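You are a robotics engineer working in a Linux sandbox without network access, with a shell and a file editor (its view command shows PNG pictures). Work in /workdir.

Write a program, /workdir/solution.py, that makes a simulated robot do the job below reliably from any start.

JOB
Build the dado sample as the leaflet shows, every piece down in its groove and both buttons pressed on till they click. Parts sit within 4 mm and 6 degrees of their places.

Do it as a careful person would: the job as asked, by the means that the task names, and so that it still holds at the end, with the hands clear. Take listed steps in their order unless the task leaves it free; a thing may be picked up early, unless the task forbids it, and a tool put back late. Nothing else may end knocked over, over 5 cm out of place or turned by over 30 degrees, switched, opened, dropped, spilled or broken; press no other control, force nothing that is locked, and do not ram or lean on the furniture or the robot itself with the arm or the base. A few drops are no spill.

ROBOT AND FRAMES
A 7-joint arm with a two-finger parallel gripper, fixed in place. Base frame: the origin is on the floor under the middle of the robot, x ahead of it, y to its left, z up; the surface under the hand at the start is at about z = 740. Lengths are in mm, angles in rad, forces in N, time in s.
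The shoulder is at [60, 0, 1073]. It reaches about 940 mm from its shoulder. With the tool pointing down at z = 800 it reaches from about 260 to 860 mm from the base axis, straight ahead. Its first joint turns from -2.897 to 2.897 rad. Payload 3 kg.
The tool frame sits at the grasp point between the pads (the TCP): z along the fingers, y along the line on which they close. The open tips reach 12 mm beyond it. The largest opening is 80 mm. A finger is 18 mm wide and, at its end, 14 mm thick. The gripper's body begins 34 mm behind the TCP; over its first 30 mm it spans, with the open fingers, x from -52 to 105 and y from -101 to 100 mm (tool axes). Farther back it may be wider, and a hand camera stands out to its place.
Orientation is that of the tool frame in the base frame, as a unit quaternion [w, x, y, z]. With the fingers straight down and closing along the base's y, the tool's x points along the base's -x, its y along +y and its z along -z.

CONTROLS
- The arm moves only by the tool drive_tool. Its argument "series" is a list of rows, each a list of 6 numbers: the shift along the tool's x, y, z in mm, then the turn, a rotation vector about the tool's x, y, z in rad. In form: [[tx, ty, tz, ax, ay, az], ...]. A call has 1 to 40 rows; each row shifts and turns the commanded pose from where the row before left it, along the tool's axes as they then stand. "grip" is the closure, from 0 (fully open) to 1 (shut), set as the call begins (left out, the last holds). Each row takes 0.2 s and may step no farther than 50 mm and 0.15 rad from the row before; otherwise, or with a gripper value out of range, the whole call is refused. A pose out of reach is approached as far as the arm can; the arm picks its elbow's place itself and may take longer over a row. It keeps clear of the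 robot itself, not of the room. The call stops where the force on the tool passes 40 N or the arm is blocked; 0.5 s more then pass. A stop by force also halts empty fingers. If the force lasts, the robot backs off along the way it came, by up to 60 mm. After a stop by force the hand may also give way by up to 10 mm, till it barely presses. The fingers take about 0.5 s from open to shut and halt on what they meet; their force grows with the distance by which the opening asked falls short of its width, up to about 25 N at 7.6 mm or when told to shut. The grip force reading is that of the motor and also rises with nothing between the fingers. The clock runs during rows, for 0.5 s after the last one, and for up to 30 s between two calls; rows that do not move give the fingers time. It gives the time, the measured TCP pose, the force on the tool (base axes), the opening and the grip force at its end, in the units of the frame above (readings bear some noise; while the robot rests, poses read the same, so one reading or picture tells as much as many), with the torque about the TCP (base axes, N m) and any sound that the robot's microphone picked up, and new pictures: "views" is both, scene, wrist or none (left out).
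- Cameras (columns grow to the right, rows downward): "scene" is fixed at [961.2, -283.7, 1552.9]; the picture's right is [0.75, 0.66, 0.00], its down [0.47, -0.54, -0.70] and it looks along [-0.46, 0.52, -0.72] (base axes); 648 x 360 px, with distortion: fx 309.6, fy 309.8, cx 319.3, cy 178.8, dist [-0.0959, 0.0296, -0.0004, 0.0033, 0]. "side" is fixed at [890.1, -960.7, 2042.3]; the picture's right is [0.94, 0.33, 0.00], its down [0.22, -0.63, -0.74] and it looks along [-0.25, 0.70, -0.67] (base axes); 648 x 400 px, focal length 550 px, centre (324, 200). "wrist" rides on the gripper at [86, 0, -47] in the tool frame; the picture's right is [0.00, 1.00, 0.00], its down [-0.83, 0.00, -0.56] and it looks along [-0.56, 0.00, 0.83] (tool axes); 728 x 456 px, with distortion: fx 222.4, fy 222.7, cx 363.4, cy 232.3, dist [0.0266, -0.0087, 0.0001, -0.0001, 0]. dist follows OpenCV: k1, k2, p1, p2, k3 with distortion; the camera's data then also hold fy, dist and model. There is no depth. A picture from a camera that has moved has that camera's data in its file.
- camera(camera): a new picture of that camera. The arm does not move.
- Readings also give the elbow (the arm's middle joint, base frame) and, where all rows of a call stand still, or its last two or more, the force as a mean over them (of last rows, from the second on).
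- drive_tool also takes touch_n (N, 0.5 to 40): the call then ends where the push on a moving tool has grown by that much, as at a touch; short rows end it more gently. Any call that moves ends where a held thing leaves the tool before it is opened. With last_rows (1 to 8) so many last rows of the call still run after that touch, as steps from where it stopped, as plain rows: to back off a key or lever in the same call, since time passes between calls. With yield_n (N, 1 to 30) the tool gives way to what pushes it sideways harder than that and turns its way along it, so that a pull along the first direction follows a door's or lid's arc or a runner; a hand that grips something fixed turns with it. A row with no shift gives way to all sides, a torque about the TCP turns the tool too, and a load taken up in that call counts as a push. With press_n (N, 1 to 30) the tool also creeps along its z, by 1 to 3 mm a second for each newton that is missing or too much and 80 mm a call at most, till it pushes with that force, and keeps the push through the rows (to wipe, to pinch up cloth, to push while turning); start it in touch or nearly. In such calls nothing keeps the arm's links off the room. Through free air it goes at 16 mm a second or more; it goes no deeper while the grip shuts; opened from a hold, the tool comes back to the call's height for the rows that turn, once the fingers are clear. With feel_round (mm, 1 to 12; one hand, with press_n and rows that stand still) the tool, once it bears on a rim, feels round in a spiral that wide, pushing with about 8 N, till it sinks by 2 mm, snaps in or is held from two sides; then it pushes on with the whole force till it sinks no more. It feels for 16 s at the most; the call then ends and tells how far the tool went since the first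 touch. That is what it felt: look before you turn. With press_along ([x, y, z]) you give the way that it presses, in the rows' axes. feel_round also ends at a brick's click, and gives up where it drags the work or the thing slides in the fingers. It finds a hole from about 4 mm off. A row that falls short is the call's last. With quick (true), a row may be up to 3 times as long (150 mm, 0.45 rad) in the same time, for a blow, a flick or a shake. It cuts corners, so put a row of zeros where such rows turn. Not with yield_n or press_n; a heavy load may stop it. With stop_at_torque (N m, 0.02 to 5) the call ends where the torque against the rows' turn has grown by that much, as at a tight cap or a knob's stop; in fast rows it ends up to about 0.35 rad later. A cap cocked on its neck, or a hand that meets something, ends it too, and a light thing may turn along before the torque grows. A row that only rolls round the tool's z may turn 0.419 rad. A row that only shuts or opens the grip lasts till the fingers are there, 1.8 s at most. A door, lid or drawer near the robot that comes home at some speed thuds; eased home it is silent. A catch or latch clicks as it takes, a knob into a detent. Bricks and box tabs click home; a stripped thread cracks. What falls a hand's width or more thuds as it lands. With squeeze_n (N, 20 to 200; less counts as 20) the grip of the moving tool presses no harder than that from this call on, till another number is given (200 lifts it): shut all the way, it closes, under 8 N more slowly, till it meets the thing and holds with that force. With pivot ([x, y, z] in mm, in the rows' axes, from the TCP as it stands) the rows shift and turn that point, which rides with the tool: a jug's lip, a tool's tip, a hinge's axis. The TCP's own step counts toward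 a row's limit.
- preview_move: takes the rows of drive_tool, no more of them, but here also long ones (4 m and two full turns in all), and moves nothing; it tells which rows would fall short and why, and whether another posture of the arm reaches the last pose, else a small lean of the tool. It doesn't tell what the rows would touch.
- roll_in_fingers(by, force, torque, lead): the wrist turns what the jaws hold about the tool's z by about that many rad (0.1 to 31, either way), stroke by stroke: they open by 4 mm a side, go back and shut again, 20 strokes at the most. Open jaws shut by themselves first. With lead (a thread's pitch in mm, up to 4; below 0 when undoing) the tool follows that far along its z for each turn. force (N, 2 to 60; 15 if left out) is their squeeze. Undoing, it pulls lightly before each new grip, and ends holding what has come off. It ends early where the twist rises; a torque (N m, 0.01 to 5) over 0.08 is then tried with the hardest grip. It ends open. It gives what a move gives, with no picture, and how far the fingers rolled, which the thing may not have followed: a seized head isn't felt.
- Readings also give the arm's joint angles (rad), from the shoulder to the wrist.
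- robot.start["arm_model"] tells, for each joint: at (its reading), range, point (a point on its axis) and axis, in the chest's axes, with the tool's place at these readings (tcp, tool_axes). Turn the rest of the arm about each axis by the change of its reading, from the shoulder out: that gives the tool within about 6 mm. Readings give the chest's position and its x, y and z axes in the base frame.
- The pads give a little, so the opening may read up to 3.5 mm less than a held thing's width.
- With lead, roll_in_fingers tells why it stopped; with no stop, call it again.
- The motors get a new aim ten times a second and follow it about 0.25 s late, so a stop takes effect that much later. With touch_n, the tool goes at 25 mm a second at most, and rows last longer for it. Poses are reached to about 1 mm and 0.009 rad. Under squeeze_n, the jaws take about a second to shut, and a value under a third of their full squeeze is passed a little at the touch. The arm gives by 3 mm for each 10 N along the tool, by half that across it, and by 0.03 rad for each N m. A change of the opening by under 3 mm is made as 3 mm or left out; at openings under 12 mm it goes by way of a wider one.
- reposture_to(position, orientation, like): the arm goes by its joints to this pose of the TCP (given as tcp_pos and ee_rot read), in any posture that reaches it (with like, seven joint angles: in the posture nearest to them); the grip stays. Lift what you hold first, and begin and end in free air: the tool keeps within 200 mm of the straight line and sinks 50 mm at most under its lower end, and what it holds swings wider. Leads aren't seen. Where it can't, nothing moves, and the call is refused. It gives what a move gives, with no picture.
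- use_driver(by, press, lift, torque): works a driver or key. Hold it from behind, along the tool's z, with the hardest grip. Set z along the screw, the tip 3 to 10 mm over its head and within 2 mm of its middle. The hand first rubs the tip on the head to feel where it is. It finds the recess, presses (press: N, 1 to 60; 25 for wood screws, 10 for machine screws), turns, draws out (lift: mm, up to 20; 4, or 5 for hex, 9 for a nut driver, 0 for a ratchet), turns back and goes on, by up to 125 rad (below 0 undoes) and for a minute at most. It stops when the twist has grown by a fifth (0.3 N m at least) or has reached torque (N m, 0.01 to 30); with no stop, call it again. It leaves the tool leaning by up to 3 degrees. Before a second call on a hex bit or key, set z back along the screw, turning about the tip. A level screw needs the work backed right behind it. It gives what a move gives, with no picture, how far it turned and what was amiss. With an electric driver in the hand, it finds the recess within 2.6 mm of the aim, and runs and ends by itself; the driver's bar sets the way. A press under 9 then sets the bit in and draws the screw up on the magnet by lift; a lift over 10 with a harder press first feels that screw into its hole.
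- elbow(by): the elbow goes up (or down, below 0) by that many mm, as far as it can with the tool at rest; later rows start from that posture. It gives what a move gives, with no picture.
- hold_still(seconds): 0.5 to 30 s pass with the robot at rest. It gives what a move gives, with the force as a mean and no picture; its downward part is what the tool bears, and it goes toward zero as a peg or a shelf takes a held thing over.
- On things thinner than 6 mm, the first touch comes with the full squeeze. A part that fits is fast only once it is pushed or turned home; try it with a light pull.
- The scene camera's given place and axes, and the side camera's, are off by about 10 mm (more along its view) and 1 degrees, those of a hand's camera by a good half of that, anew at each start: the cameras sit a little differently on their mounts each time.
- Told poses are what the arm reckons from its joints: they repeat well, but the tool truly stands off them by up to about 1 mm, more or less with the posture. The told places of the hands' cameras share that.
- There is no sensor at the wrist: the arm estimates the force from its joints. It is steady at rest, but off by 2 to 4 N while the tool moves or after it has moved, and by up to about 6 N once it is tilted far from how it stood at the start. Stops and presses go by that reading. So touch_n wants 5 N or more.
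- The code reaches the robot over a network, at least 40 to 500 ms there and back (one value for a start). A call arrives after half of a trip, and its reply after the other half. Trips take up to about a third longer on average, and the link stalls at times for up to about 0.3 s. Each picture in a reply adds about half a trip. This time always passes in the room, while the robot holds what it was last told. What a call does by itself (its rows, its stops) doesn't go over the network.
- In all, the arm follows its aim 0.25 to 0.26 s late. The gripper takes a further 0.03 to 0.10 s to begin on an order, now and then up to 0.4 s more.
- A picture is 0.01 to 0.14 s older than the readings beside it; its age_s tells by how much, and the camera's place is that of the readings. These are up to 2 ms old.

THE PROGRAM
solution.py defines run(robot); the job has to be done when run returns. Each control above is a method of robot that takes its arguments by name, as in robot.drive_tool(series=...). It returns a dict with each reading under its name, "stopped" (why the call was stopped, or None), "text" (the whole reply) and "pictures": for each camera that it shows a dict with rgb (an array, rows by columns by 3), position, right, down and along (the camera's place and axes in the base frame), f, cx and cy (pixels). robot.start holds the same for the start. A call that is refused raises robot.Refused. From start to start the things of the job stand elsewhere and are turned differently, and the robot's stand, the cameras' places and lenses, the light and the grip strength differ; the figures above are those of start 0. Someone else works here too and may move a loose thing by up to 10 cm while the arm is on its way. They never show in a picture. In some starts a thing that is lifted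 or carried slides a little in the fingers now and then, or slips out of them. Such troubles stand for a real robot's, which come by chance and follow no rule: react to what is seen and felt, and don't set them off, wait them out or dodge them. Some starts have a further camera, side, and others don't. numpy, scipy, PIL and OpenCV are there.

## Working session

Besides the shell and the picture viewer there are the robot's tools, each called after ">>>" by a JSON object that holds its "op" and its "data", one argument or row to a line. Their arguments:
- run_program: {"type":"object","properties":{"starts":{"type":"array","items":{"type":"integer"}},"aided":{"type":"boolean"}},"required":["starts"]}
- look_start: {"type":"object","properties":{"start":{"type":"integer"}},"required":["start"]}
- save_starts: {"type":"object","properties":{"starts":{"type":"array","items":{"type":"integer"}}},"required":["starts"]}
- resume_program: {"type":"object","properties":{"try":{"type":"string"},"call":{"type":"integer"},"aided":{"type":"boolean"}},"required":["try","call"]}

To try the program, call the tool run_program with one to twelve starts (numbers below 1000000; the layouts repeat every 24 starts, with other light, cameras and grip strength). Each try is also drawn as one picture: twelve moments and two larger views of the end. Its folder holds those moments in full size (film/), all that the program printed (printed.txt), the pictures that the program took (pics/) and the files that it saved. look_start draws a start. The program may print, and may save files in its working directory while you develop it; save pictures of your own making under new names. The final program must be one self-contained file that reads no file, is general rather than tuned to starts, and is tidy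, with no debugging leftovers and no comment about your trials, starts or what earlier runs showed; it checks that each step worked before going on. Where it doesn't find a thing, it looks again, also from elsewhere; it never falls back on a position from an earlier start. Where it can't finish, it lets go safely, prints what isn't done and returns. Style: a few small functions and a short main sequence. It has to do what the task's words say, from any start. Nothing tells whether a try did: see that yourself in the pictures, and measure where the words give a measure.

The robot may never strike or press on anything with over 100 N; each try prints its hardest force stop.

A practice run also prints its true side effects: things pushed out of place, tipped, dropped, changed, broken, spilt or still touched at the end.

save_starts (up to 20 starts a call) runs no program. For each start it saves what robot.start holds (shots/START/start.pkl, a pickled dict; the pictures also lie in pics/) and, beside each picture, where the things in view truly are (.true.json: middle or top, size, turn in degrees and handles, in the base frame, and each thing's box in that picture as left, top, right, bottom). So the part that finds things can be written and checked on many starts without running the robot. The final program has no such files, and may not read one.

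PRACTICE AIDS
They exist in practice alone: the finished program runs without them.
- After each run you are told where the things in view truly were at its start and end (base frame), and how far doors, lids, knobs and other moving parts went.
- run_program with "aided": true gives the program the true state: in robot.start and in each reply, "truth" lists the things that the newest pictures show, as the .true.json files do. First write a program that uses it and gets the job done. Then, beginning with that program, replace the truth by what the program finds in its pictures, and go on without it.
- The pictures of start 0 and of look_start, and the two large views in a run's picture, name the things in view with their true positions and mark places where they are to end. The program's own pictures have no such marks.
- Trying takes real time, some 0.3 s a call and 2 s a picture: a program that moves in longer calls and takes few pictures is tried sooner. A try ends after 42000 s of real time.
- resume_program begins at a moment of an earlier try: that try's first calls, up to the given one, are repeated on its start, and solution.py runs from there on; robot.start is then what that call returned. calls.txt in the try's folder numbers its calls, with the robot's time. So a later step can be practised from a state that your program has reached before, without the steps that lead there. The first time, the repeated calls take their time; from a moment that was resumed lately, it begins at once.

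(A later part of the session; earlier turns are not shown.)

```bash
cd /workdir && ls && wc -l src/*.py && cat build.sh
```

```text
__pycache__
build.sh
cache
cache_old
devlog.py
ed.py
f1.txt
f2.txt
known.py
lib.py
mk0.py
mkres.py
mont.py
none.txt
o1.txt
o2.txt
old
p1.txt
p2.txt
pics
rec.py
resume.py
runs
sh.py
shots
solution.py
src
src_c5
src_ctx10
src_ctx7
src_ctx8
src_ctx9
start0
t1.py
t10.py
t11.py
t12.py
t13.py
t14.py
t15.py
t16.py
t17.py
t18.py
t19.py
t2.py
t20.py
t21.py
t3.py
t30.py
t31.py
t32.py
t33.py
t34.py
t35.py
t4.py
t40.py
t41.py
t42.py
t43.py
t44.py
t45.py
t46.py
t47.py
t48.py
t49.py
t5.py
t50.py
t51.py
t52.py
t53.py
t54.py
t55.py
t56.py
t57.py
t58.py
t59.py
t6.py
t60.py
t61.py
t62.py
t63.py
t7.out
t7.py
t8.py
t9.py
tab.py
tdrag.py
tmain.py
tmain_full.py
tprobe.py
tx.py
ty.py
v
  122 src/a_geom.py
   23 src/b2_kit.py
   90 src/b3_parts.py
   88 src/b_shapes.py
   96 src/c_arm.py
  179 src/e_vision.py
   29 src/f_find.py
  121 src/g_arm.py
  365 src/h_bench.py
  212 src/i_plan.py
  447 src/j_work.py
   16 src/k_main.py
 1788 total
#!/bin/bash
# usage: build.sh main.py [more.py]  -> solution.py
cd /workdir; cat src/a_geom.py src/b_shapes.py src/b2_kit.py src/b3_parts.py src/c_arm.py src/e_vision.py src/f_find.py src/g_arm.py src/h_*.py src/i_*.py src/j_*.py src/k_main.py "$@" > solution.py; python -m py_compile solution.py
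```

```bash
cd /workdir && cat src/j_work.py
```

```text
# ---------------------------------------------------------------- looking round

SURVEY = [(0, -90, 6, 90), (-360, -80, 18, 90), (-340, -20, 7, 0), (-100, -80, 16, -90), (130, -20, 32, 90),
          (340, -20, 7, 180), (360, -80, 18, 90)]  # x and y of what is looked at, the camera's lean and its bearing
OTHER_VIEWS = sorted(itertools.product((0, 15, -15, 30), (0, 30, -30, 60, -60, 100, -100, 140, -140, 180), (0, 50, 100, 180)),
                     key=lambda change: np.abs(change) @ (2, 1, 0.7))
STORE = {SKIRTING: -92, SHOE: -136, TOP_RAIL: -184, CHAIR_RAIL: -238.5}
UNSEEN = Boxes.of([(*TABLE_SPAN[:4], 0, 260)])


class Trouble(Exception):
    """Something didn't go as planned."""


def demand(condition, complaint):
    if not condition:
        raise Trouble(complaint)


def bearing_of(way):
    return np.degrees(np.arctan2(way[1], way[0]))


class Scout:
    """Takes the hand's camera round and keeps the bench's account of things true."""

    def __init__(self, robot):
        self.arm, self.held, self.grasp = Arm(robot), None, None
        pictures = [Picture(data, self.arm.pose, 80) for data in robot.start["pictures"].values()]
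        self.bench = Bench(spot_board(pictures)[0], pictures)

    def hazards(self):
        """All that stands about, with much, little and no room round each loose part in case it has been moved."""
        loose = [apply(part.pose, part.kind.shape.corners) for part in self.bench.loose(self.held)]
        return [Boxes.join([self.bench.boxes(self.held),
                            Boxes.of([np.c_[corners.min(0) - (room, room, 0), corners.max(0) + (room, room, 0)] for corners in loose if room])])
                for room in (90, 30, 0)]

    def aim(self, target, lean, bearing, distance, hazards, hiders=NOTHING):
        """Points the camera at a target from about that side, or from as near to that as the arm can get."""
        arm = self.arm
        for tip, turn, further in OTHER_VIEWS:
            tool = arm.looking(target, lean + tip, bearing + turn, distance + further)
            hand = hand_boxes(80).at(tool)
            if min(hand.gap(hazards[0]), hand.gap(ROBOT_FOOT)) < 25 or hiders.hides(apply(tool, arm.camera[:3, 3]), target[None])[0]:
                continue
            if arm.joints.strain(arm.joints.posture(tool)) < 0.7 and arm.travel(tool, hazards):
                return True
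        return False

    def survey(self, turn=0):
        """Pictures of the whole table from well above it."""
        kit = self.bench.kit
        hazards = [UNSEEN.at(kit).grown(-less) for less in (0, 70)] + self.hazards() * bool(self.bench.parts)
        self.arm.grip(80)
        pictures = [self.arm.picture() for x, y, lean, bearing in SURVEY
                    if self.aim(apply(kit, (x, y, 0)), lean, bearing + turn + bearing_of(kit[:3, 0]), 430, hazards)]
        demand(len(pictures) > 2, "the arm can't get round the table")
        return pictures

    def find_kit(self):
        """Finds the board, and from its edges how the camera really sits. Gives the pictures that this took."""
        for turn in (0, 25, -25):
            pictures = self.survey(turn)
            rough = spot_board(pictures)[0]
            mount, kit, merit = max((calibrate(pictures, rough @ frame(y * Y)) for y in (-15, 0, 15)), key=lambda fit: fit[2])
            self.bench = Bench(kit, pictures)
            LOG(self, 'kit', None, None, len(pictures), '%.2f' % merit, delta(np.eye(4), mount), delta(rough, kit))
            if merit > 0.2:
                self.arm.mount = mount
                for picture in pictures:
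                    picture.pose = picture.pose @ mount
                return pictures
        raise Trouble("the board isn't to be seen")

    def take_stock(self):
        """Finds the leaflet and the parts, and has a closer look at those that don't show well."""
        pictures, doubtful = self.find_kit(), []
        bench = self.bench
        bench.parts = [Part(BEADBOARD, bench.kit @ frame((x, y, 0))) for x in (-RACK_X, RACK_X) for y in RACK_YS]
        for kind in (LEAFLET, SKIRTING, CHAIR_RAIL, TOP_RAIL, SHOE, POST, POST, PLINTH, PLINTH, BUTTON, BUTTON):
            part = Part(kind, bench.kit @ frame(STORE[kind] * Y) if kind in STORE else None)
            (sure, part.pose), part.pictures = search(bench, part, pictures, bench.spots(kind), 4), pictures
            bench.parts.append(part)
            doubtful += [part] * (sure < LIKELY + 0.3 and kind is not LEAFLET)
            LOG(self, 'stock', None, part, '%.1f' % sure, where(self, kind, part.pose))
        LOG(self, 'survey', pictures, None)
        self.locate_all(doubtful)

    def locate_all(self, parts):
        """Parts that aren't found now are looked for again when they are needed."""
        for part in parts:
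            try:
                self.locate(part)
            except Trouble as trouble:
                print("Going on:", trouble)

    def look(self, near_base=False):
        """A picture whose place has been set right by the kit's edges in it, and the tool's place with it."""
        picture, bench = self.arm.picture(), self.bench
        if self.held:
            self.held.pose = picture.tool @ self.grasp
        self.arm.drift = bench.register(picture, near_base, self.held)
        picture.move(self.arm.drift)
        if self.held:
            self.held.pose = picture.tool @ self.grasp
        return picture

    def locate(self, part):
        """Finds the part from close by and from three sides, looking further afield if it has gone."""
        bench, distance = self.bench, 150 + 0.35 * part.kind.shape.size.max()
        self.arm.grip(80)
        for turn in (0, 25, -25, 40):
            if part.pose is None:
                sure, part.pose = search(bench, part, self.survey(turn), bench.spots(part.kind), 5)
                LOG(self, 'sought', None, part, '%.1f' % sure, where(self, part.kind, part.pose))
            was, spots = part.middle, bench.spots(part.kind)
            part.pictures = [self.look() for side in (-70, 0, 70)
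                             if self.aim(was, 25, bearing_of(was) + side + turn, distance, self.hazards(), bench.boxes(part))]
            demand(part.pictures, f"there is no way to look at the {part.kind.name}")
            sure, part.pose = search(bench, part, part.pictures, spots[np.linalg.norm((spots - was)[:, :2], axis=1) < 170], 3)
            LOG(self, 'locate', part.pictures, part, '%.1f' % sure, where(self, part.kind, part.pose), 'moved %.1f' % np.linalg.norm(part.middle - was))
            if sure < LIKELY:
                part.pose = None
            elif np.linalg.norm(part.middle - was) < 40:
                part.pose, part.checked = part.kind.unrolled(part.pose), part.checked + 1
                return
        raise Trouble(f"a {part.kind.name} isn't to be found")

    def make_sure(self, part):
        """Locates a part that is lost, or that looks much the same either way up and hasn't been seen from close by."""
        if part.pose is None or part.kind in (PLINTH, CHAIR_RAIL, BUTTON) and not part.checked:
            self.locate(part)

    def look_at_held(self, near_base, slack=0.35):
        """Finds how the part sits between the pads. False if it doesn't show."""
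        picture, part = self.look(near_base), self.held
        merit, pose = in_hand(self.bench, part, picture, slack)
        change = delta(np.eye(4), inv(picture.tool) @ pose @ inv(self.grasp))  # DEV
        if merit > 0.22:
            part.pose, self.grasp = pose, inv(picture.tool) @ pose
        LOG(self, 'held', picture, part, '%.2f' % merit, change, self.bench.note, 'base %.2f' % self.bench.merit, delta(np.eye(4), self.bench.own), delta(picture.tool, self.arm.told))
        return merit > 0.22

    def find_base(self):
        """Looks whether the base is still where it was."""
        bench = self.bench
        for distance in (420, 260):
            if self.aim(apply(bench.base, 30 * Z), 25, bearing_of(bench.base[:3, 1]), distance, self.hazards()):
                picture = self.look(True)
                LOG(self, 'base', picture, None, '%.2f' % bench.merit, delta(bench.kit, bench.base))


# ---------------------------------------------------------------- the work

PECKS = [(0.5 * k ** 0.5 * np.sin(2.4 * k), 0.5 * k ** 0.5 * np.cos(2.4 * k), 0) for k in (0, *range(2, 18))]  # a sunflower


def squared(grasp, planned):
    """The part's pose in the hand once the pads have centred it and laid it flat."""
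    off = grasp @ inv(planned)
    return frame(off[:3, 3] * (1, 0, 1), rotvec(off) * Y) @ planned


class Builder(Scout):
    """Moves the parts."""

    def go(self, tool):
        load = self.held.kind.shape.bulk.at(self.grasp) if self.held else NOTHING
        demand(self.arm.travel(tool, self.hazards(), load), self.arm.reply["stopped"] or "there is no way for the arm")

    def lower(self, by, force=6):
        """Goes straight down, till something is touched at the latest."""
        steps = between(self.arm.pose, shifted(self.arm.pose, -by * Z), 1.5)
        self.arm.drive(steps[:4] + steps[4:-7:3] + steps[4:][-7:], touch_n=force)
        self.check_hold()

    def check_hold(self):
        demand(not self.held or self.arm.opening > self.held.kind.shape.size.min() - 4, "a part has left the fingers")

    def clearance(self, part, tool):
        """How far the tool has to be raised for the fingers to be well above the part."""
        return max(45, part.boxes.corners()[:, 2].max() + 20 - finger_boxes(40).at(tool).corners()[:, 2].min())

    def hover(self, part, move):
        """Goes over the part and looks again. False if it isn't as the move takes it to be."""
        planned, tool = part.pose, part.pose @ move.like @ move.hold.tool
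        self.go(shifted(tool, self.clearance(part, tool) * Z))
        picture = self.look()
        merit, pose = fitted(self.bench, part, planned, [*part.pictures, picture], (6, 4, 3, 2, 1.5))
        near = shown(part.kind.shape, pose, [picture], self.bench.boxes(part))
        LOG(self, 'hover', picture, part, '%.2f %.2f' % (merit, near), delta(planned, pose))
        if near < 0.25 / 3 ** part.checked - 0.01:
            self.locate(part)
            return False
        part.pose, part.pictures = pose, [*part.pictures, picture]
        return part.kind.same(pose, planned, 5)

    def pick(self, part, move):
        arm, hold = self.arm, move.hold
        part.pose = part.pose @ move.like
        tool = part.pose @ hold.tool
        part.misses.append(tool)
        arm.grip(room_for(tool, hold.width, self.bench.boxes(part))[0])
        arm.settle(shifted(tool, (self.clearance(part, tool) - 12) * Z), within=0.6)
        arm.drive([*between(arm.pose, tool), tool], touch_n=6)
        LOG(self, 'down', None, part, delta(tool, arm.pose), arm.reply['stopped'], '%.1f' % arm.opening)
        demand(apart(arm.pose, tool)[0] < 2.5, f"the fingers don't get round the {part.kind.name}")
        arm.grip(0)
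        LOG(self, 'grip', None, part, delta(tool, arm.pose), '%.1f' % arm.opening, arm.reply['gripper_force'])
        demand(abs(arm.opening - hold.width + 1) < 3.5, f"the fingers have missed the {part.kind.name}")
        part.pictures, part.misses = [], []
        self.held, self.grasp = part, squared(inv(arm.pose) @ part.pose, inv(hold.tool))
        demand(arm.rise(30), f"the {part.kind.name} doesn't come up")

    def underside(self, place):
        """The corners, in the tool's frame, that the held part stands on at that place."""
        corners = self.held.kind.shape.corners
        heights = apply(place, corners)[:, 2]
        return apply(self.grasp, corners[heights < heights.min() + 1])

    def heights(self, place):
        """How far these corners are above that place."""
        corners = self.underside(place)
        return (apply(self.arm.pose, corners) - apply(place @ inv(self.grasp), corners))[:, 2]

    def come_over(self, place, height, within):
        self.arm.settle(shifted(place, height * Z) @ inv(self.grasp), self.underside(place), within)

    def carry(self, place, height, near_base):
        self.go(shifted(place, height * Z) @ inv(self.grasp))
        self.check_hold()
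        shows = self.look_at_held(near_base, 0.8)
        hand = hand_boxes(self.arm.opening).at(place @ inv(self.grasp))
        demand((shows or self.held.kind is BUTTON or not near_base) and hand.gap(self.bench.boxes(self.held)) > -2.5,
               f"the {self.held.kind.name} has slid too far in the fingers")

    def put_down(self, place):
        self.carry(place, 25, False)
        self.come_over(place, 10, 0.6)
        self.lower(self.heights(place).min() + 6)
        LOG(self, 'floor', None, self.held, delta(place, self.arm.pose @ self.grasp), bool(self.arm.reply['stopped']))
        demand(self.heights(place).min() < 9, f"the {self.held.kind.name} doesn't get down to its rest")
        self.let_go()

    def enter(self, seat, mouth, stop, pecks):
        """Takes the held part through a mouth down to a stop (heights above its seat) by small tries. Gives the one that went."""
        arm, part, base = self.arm, self.held, self.bench
        for peck in pecks:
            height = self.heights(base.base @ seat).min()
            if height < mouth + 6:
                arm.drive([shifted(arm.pose, (mouth + 9 - height) * Z)])
                self.look_at_held(True)
            place = base.base @ seat
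            self.lower(self.heights(place).min() - mouth - 4)
            self.come_over(place @ frame(peck), mouth + 2.5, 0.25)
            before = delta(place, arm.pose @ self.grasp)  # DEV
            self.lower(mouth + 2.5 - (stop or -4))
            touched = arm.reply['stopped']  # DEV
            if part.kind.long:
                self.look_at_held(True)
            LOG(self, 'peck', None, part, mouth, np.round(peck[:2], 1), before, '->', delta(place, arm.pose @ self.grasp), '%.1f' % self.heights(place).max(), bool(touched))
            if self.heights(place).max() < min(stop + 6 if stop else 10, mouth - 2.5):
                return peck
        raise Trouble(f"the {part.kind.name} doesn't go in")

    def insert(self, place, mouths):
        """Carries the held part over its place on the base, takes it down through the mouths above that, and lets go."""
        seat, pecks = inv(self.bench.base) @ place, PECKS
        self.carry(place, mouths[0] + 22, True)
        for mouth, stop in zip(mouths, [mouth + 5 for mouth in mouths[1:]] + [0]):
            went = self.enter(seat, mouth, stop, pecks)
            pecks = sorted(PECKS, key=lambda peck: peck != went)
        lever = (self.arm.pose[:3, 3] - place[:3, 3]) @ place[:3, 0]
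        if abs(lever) > 30:  # draws a rail's far end off the groove's rim, should it ride there
            self.arm.drive([shifted(self.arm.pose, np.sign(lever) * by * place[:3, 0] + 0.5 * Z) for by in (1, 2, 2, 0.8, 0.8)])
        self.let_go()

    def let_go(self):
        arm, part = self.arm, self.held
        part.pose, part.checked, self.held = arm.pose @ self.grasp, 0, None
        arm.grip(room_for(arm.pose, arm.opening + 0.5, self.bench.boxes(part))[0])
        arm.rise(self.clearance(part, arm.pose))

    def shove(self, part, shove):
        """Slides a part that the fingers can't get round, by pushing it or with the fingertips pressed on it."""
        demand(shove, f"there is no way to take the {part.kind.name}")
        arm = self.arm
        arm.grip(shove.opening)
        self.go(shifted(shove.tool, 45 * Z))
        self.look()
        arm.settle(shifted(shove.tool, 12 * Z), within=0.6)
        arm.drive(between(arm.pose, shifted(shove.tool, -shove.press * Z), 1), touch_n=6)
        force = dict(press_n=shove.press, press_along=(-arm.pose[2, :3]).tolist()) if shove.press else dict(touch_n=12)
        arm.drive(between(arm.pose, shifted(arm.pose, shove.shift), 2), **force)
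        LOG(self, 'shove', None, part, shove.press, shove.shift, delta(shove.tool, arm.pose), arm.reply['stopped'])
        arm.drive([shifted(arm.pose, 4 * (Z if shove.press else -unit(shove.shift)))])
        arm.rise(50)
        part.pose = shifted(part.pose, 0.8 * shove.shift)
        self.locate(part)

    def park(self, part, keep_clear=NOTHING, pinned=()):
        """Puts a part aside, the same way up, and outside the room before the base if it can. False if there is no way."""
        self.make_sure(part)
        rests = [(rest, cost + extra) for room, extra in ((WORK_ROOM.at(self.bench.kit), 0), (NOTHING, 8))
                 for rest, cost in rests_for(self.bench, part, Boxes.join([keep_clear, room])) if rest[2, :3] @ part.pose[2, :3] > 0.8]
        return self.bring(part, rests, (), keep_clear, pinned)

    def bring(self, part, goals, mouths=(), keep_clear=NOTHING, pinned=()):
        """Brings a part to one of the goals, by way of rests if need be, and moves aside what is in the way, but for the pinned."""
        bench, stuck = self.bench, []
        for _ in range(14):
            self.make_sure(part)
            planner = Planner(self.arm.joints, bench, part, bench.loose(part, *pinned, *stuck))
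            rests = rests_for(bench, part, keep_clear)
            move = planner.first_move(part.pose, goals, rests)
            LOG(self, 'plan', None, part, move and plan_words(self, part, move))
            if not move and pinned:
                return False
            if not move and not part.checked:
                self.locate(part)
            elif not move:
                self.shove(part, planner.first_shove(goals, rests))
            elif move.blockers:
                if not self.park(move.blockers[0], Boxes.join([keep_clear, move.room.grown(15)]), (*pinned, part)):
                    stuck.append(move.blockers[0])
            elif self.hover(part, move):
                self.pick(part, move)
                if move.last and mouths:
                    self.insert(move.place, mouths)
                else:
                    self.put_down(move.place)
                if move.last:
                    return True
        raise Trouble(f"the {part.kind.name} doesn't get to its place")

    def fetch(self, part):
        """Brings a small part to the front if it lies where the work will bar the way to it."""
        for _ in range(3):
            if part.kind in (PLINTH, BUTTON) and part.pose is not None and BEHIND.at(self.bench.kit).hides(TABLE_Z * Z, part.middle[None])[0]:
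                try:
                    self.park(part)
                except Trouble as trouble:
                    print("Trying again:", trouble)
                    self.recover()

    def recover(self):
        """Gets the hand free after some trouble, with what it holds put down safely."""
        arm, part = self.arm, self.held
        if part and arm.opening > 5:
            arm.rise(30)
            planner = Planner(arm.joints, self.bench, part, [])
            rest = planner.rest_for(Hold(inv(self.grasp), arm.opening, 0), rests_for(self.bench, part))
            try:
                demand(rest is not None, "there is no rest")
                self.put_down(rest)
            except Trouble:
                arm.drive(between(arm.pose, shifted(arm.pose, -400 * Z)), touch_n=6)
                self.let_go()
        else:
            self.held = None
            arm.grip(max(arm.opening, 20))
            arm.rise(60)
            if part:
                self.seek_dropped(part)

    def seek_dropped(self, part):
        """Finds where a part has landed, looking first under the hand, and whatever it has knocked away."""
        bench, part.pose, part.checked = self.bench, self.arm.pose @ self.grasp, 0
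        floor = ground(bench.boxes(part), part.middle[None])[0]
        part.pose = shifted(part.pose, (floor - part.boxes.corners()[:, 2].min()) * Z)
        near = [other for other in bench.loose(part) if other.boxes.gap(part.boxes, 130) < 130]
        self.locate_all([part])
        self.locate_all([other for other in near if judged(bench, other, other.pose, Clues(bench, other, part.pictures))[0] < LIKELY])

    def stand_up(self, button):
        """Turns a button that lies on its head or its side onto its foot."""
        for _ in range(5):
            if not button.checked:
                self.locate(button)
            if button.pose[2, 2] > 0.8:
                return
            self.bring(button, next_faces(self.bench, button))
        raise Trouble("a button won't stand up")

    def press(self, button, home, clicks):
        """Presses a button on with the shut fingers, harder each time, till there has been one more click."""
        arm = self.arm
        top = home @ frame((0, 0, BUTTON.shape.size[2] + 12)) @ turned(X, 180)
        tool = min((top @ turned(Z, angle) for angle in range(0, 360, 90)), key=lambda T: apart(T, arm.pose)[1])
        arm.grip(0)
        self.go(shifted(tool, 25 * Z))
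        for force in (15, 26, 40):
            if arm.clicks == clicks:
                arm.settle(shifted(tool, 10 * Z), within=0.6)
                arm.drive(between(arm.pose, shifted(tool, -29 * Z), 1.1), touch_n=force)
                LOG(self, 'press', None, button, force, delta(tool, arm.pose), arm.reply['ft_force'], arm.reply.get('heard'))
                arm.rise(12)
        arm.rise(45)
        demand(arm.clicks > clicks, "a button doesn't click")

    def sits(self, part, home):
        """Whether the part is seen to be down in its place, rather than riding on a rim with one end or both."""
        bench, shape = self.bench, part.kind.shape
        for side in (None, 0, 35, -35)[int(part.kind.long):]:
            if side is not None:
                self.aim(part.middle, 50, bearing_of(bench.base[:3, 1]) + side, 150 + shape.size[0] / 5, self.hazards())
            picture, hiders, fits = self.look(True), bench.boxes(part), []
            for up, tip, roll in [(0, 0, 0), (4, 1, 0), (4, -1, 0), (8, 0, 0)] + [(2.5, 0, 0.37), (2.5, 0, -0.37)] * (part.kind is SHOE):
                pose = home @ frame(up * Z, (roll, tip * 8 / max(shape.size[0], 200), 0))
                pose = align([(shape, pose)], [picture], hiders, frame(part.middle), [0.7] * 3 + [0.01] * 3, (5, 4, 3, 2, 1.5)) @ pose
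                fits.append((shown(shape, pose, [picture], hiders) - 0.004 * up, pose))
            merit, pose = max(fits, key=lambda fit: fit[0])
            LOG(self, 'after', picture, part, side, '%.2f' % merit, delta(home, pose), *('%.2f' % fit[0] for fit in fits), 'base %.2f' % bench.merit, delta(bench.kit, bench.base))
            if merit > 0.3 and part.kind.down_in(pose, home):
                return True
        return False

    def fit(self, kind, foot, mouths):
        """One step of the leaflet."""
        bench, clicks = self.bench, self.arm.clicks

        def home():
            return bench.base @ frame(foot)
        part = min((p for p in bench.parts if p.kind is kind and not p.seated),
                   key=lambda p: 1e4 if p.pose is None else np.linalg.norm(p.middle - home()[:3, 3]))
        for attempt in range(6):
            try:
                if attempt:
                    self.find_base()
                    self.locate(part)
                if not attempt or not kind.down_in(part.pose, home() @ frame(2.5 * (kind is BUTTON) * Z)):
                    if kind is BUTTON:
                        self.stand_up(part)
                    self.bring(part, [(home() @ like, 0) for like in kind.alike], mouths)
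                    demand(kind is BUTTON or self.sits(part, min((home() @ like for like in kind.alike), key=lambda T: apart(T, part.pose)[1])),
                           f"the {kind.name} doesn't sit in its place")
                if kind is BUTTON:
                    self.press(part, home(), clicks)
                part.pose, part.seated = home(), True
                return
            except Trouble as trouble:
                print("Trying again:", trouble)
                self.recover()
        raise Trouble(f"the {kind.name} can't be fitted")
```

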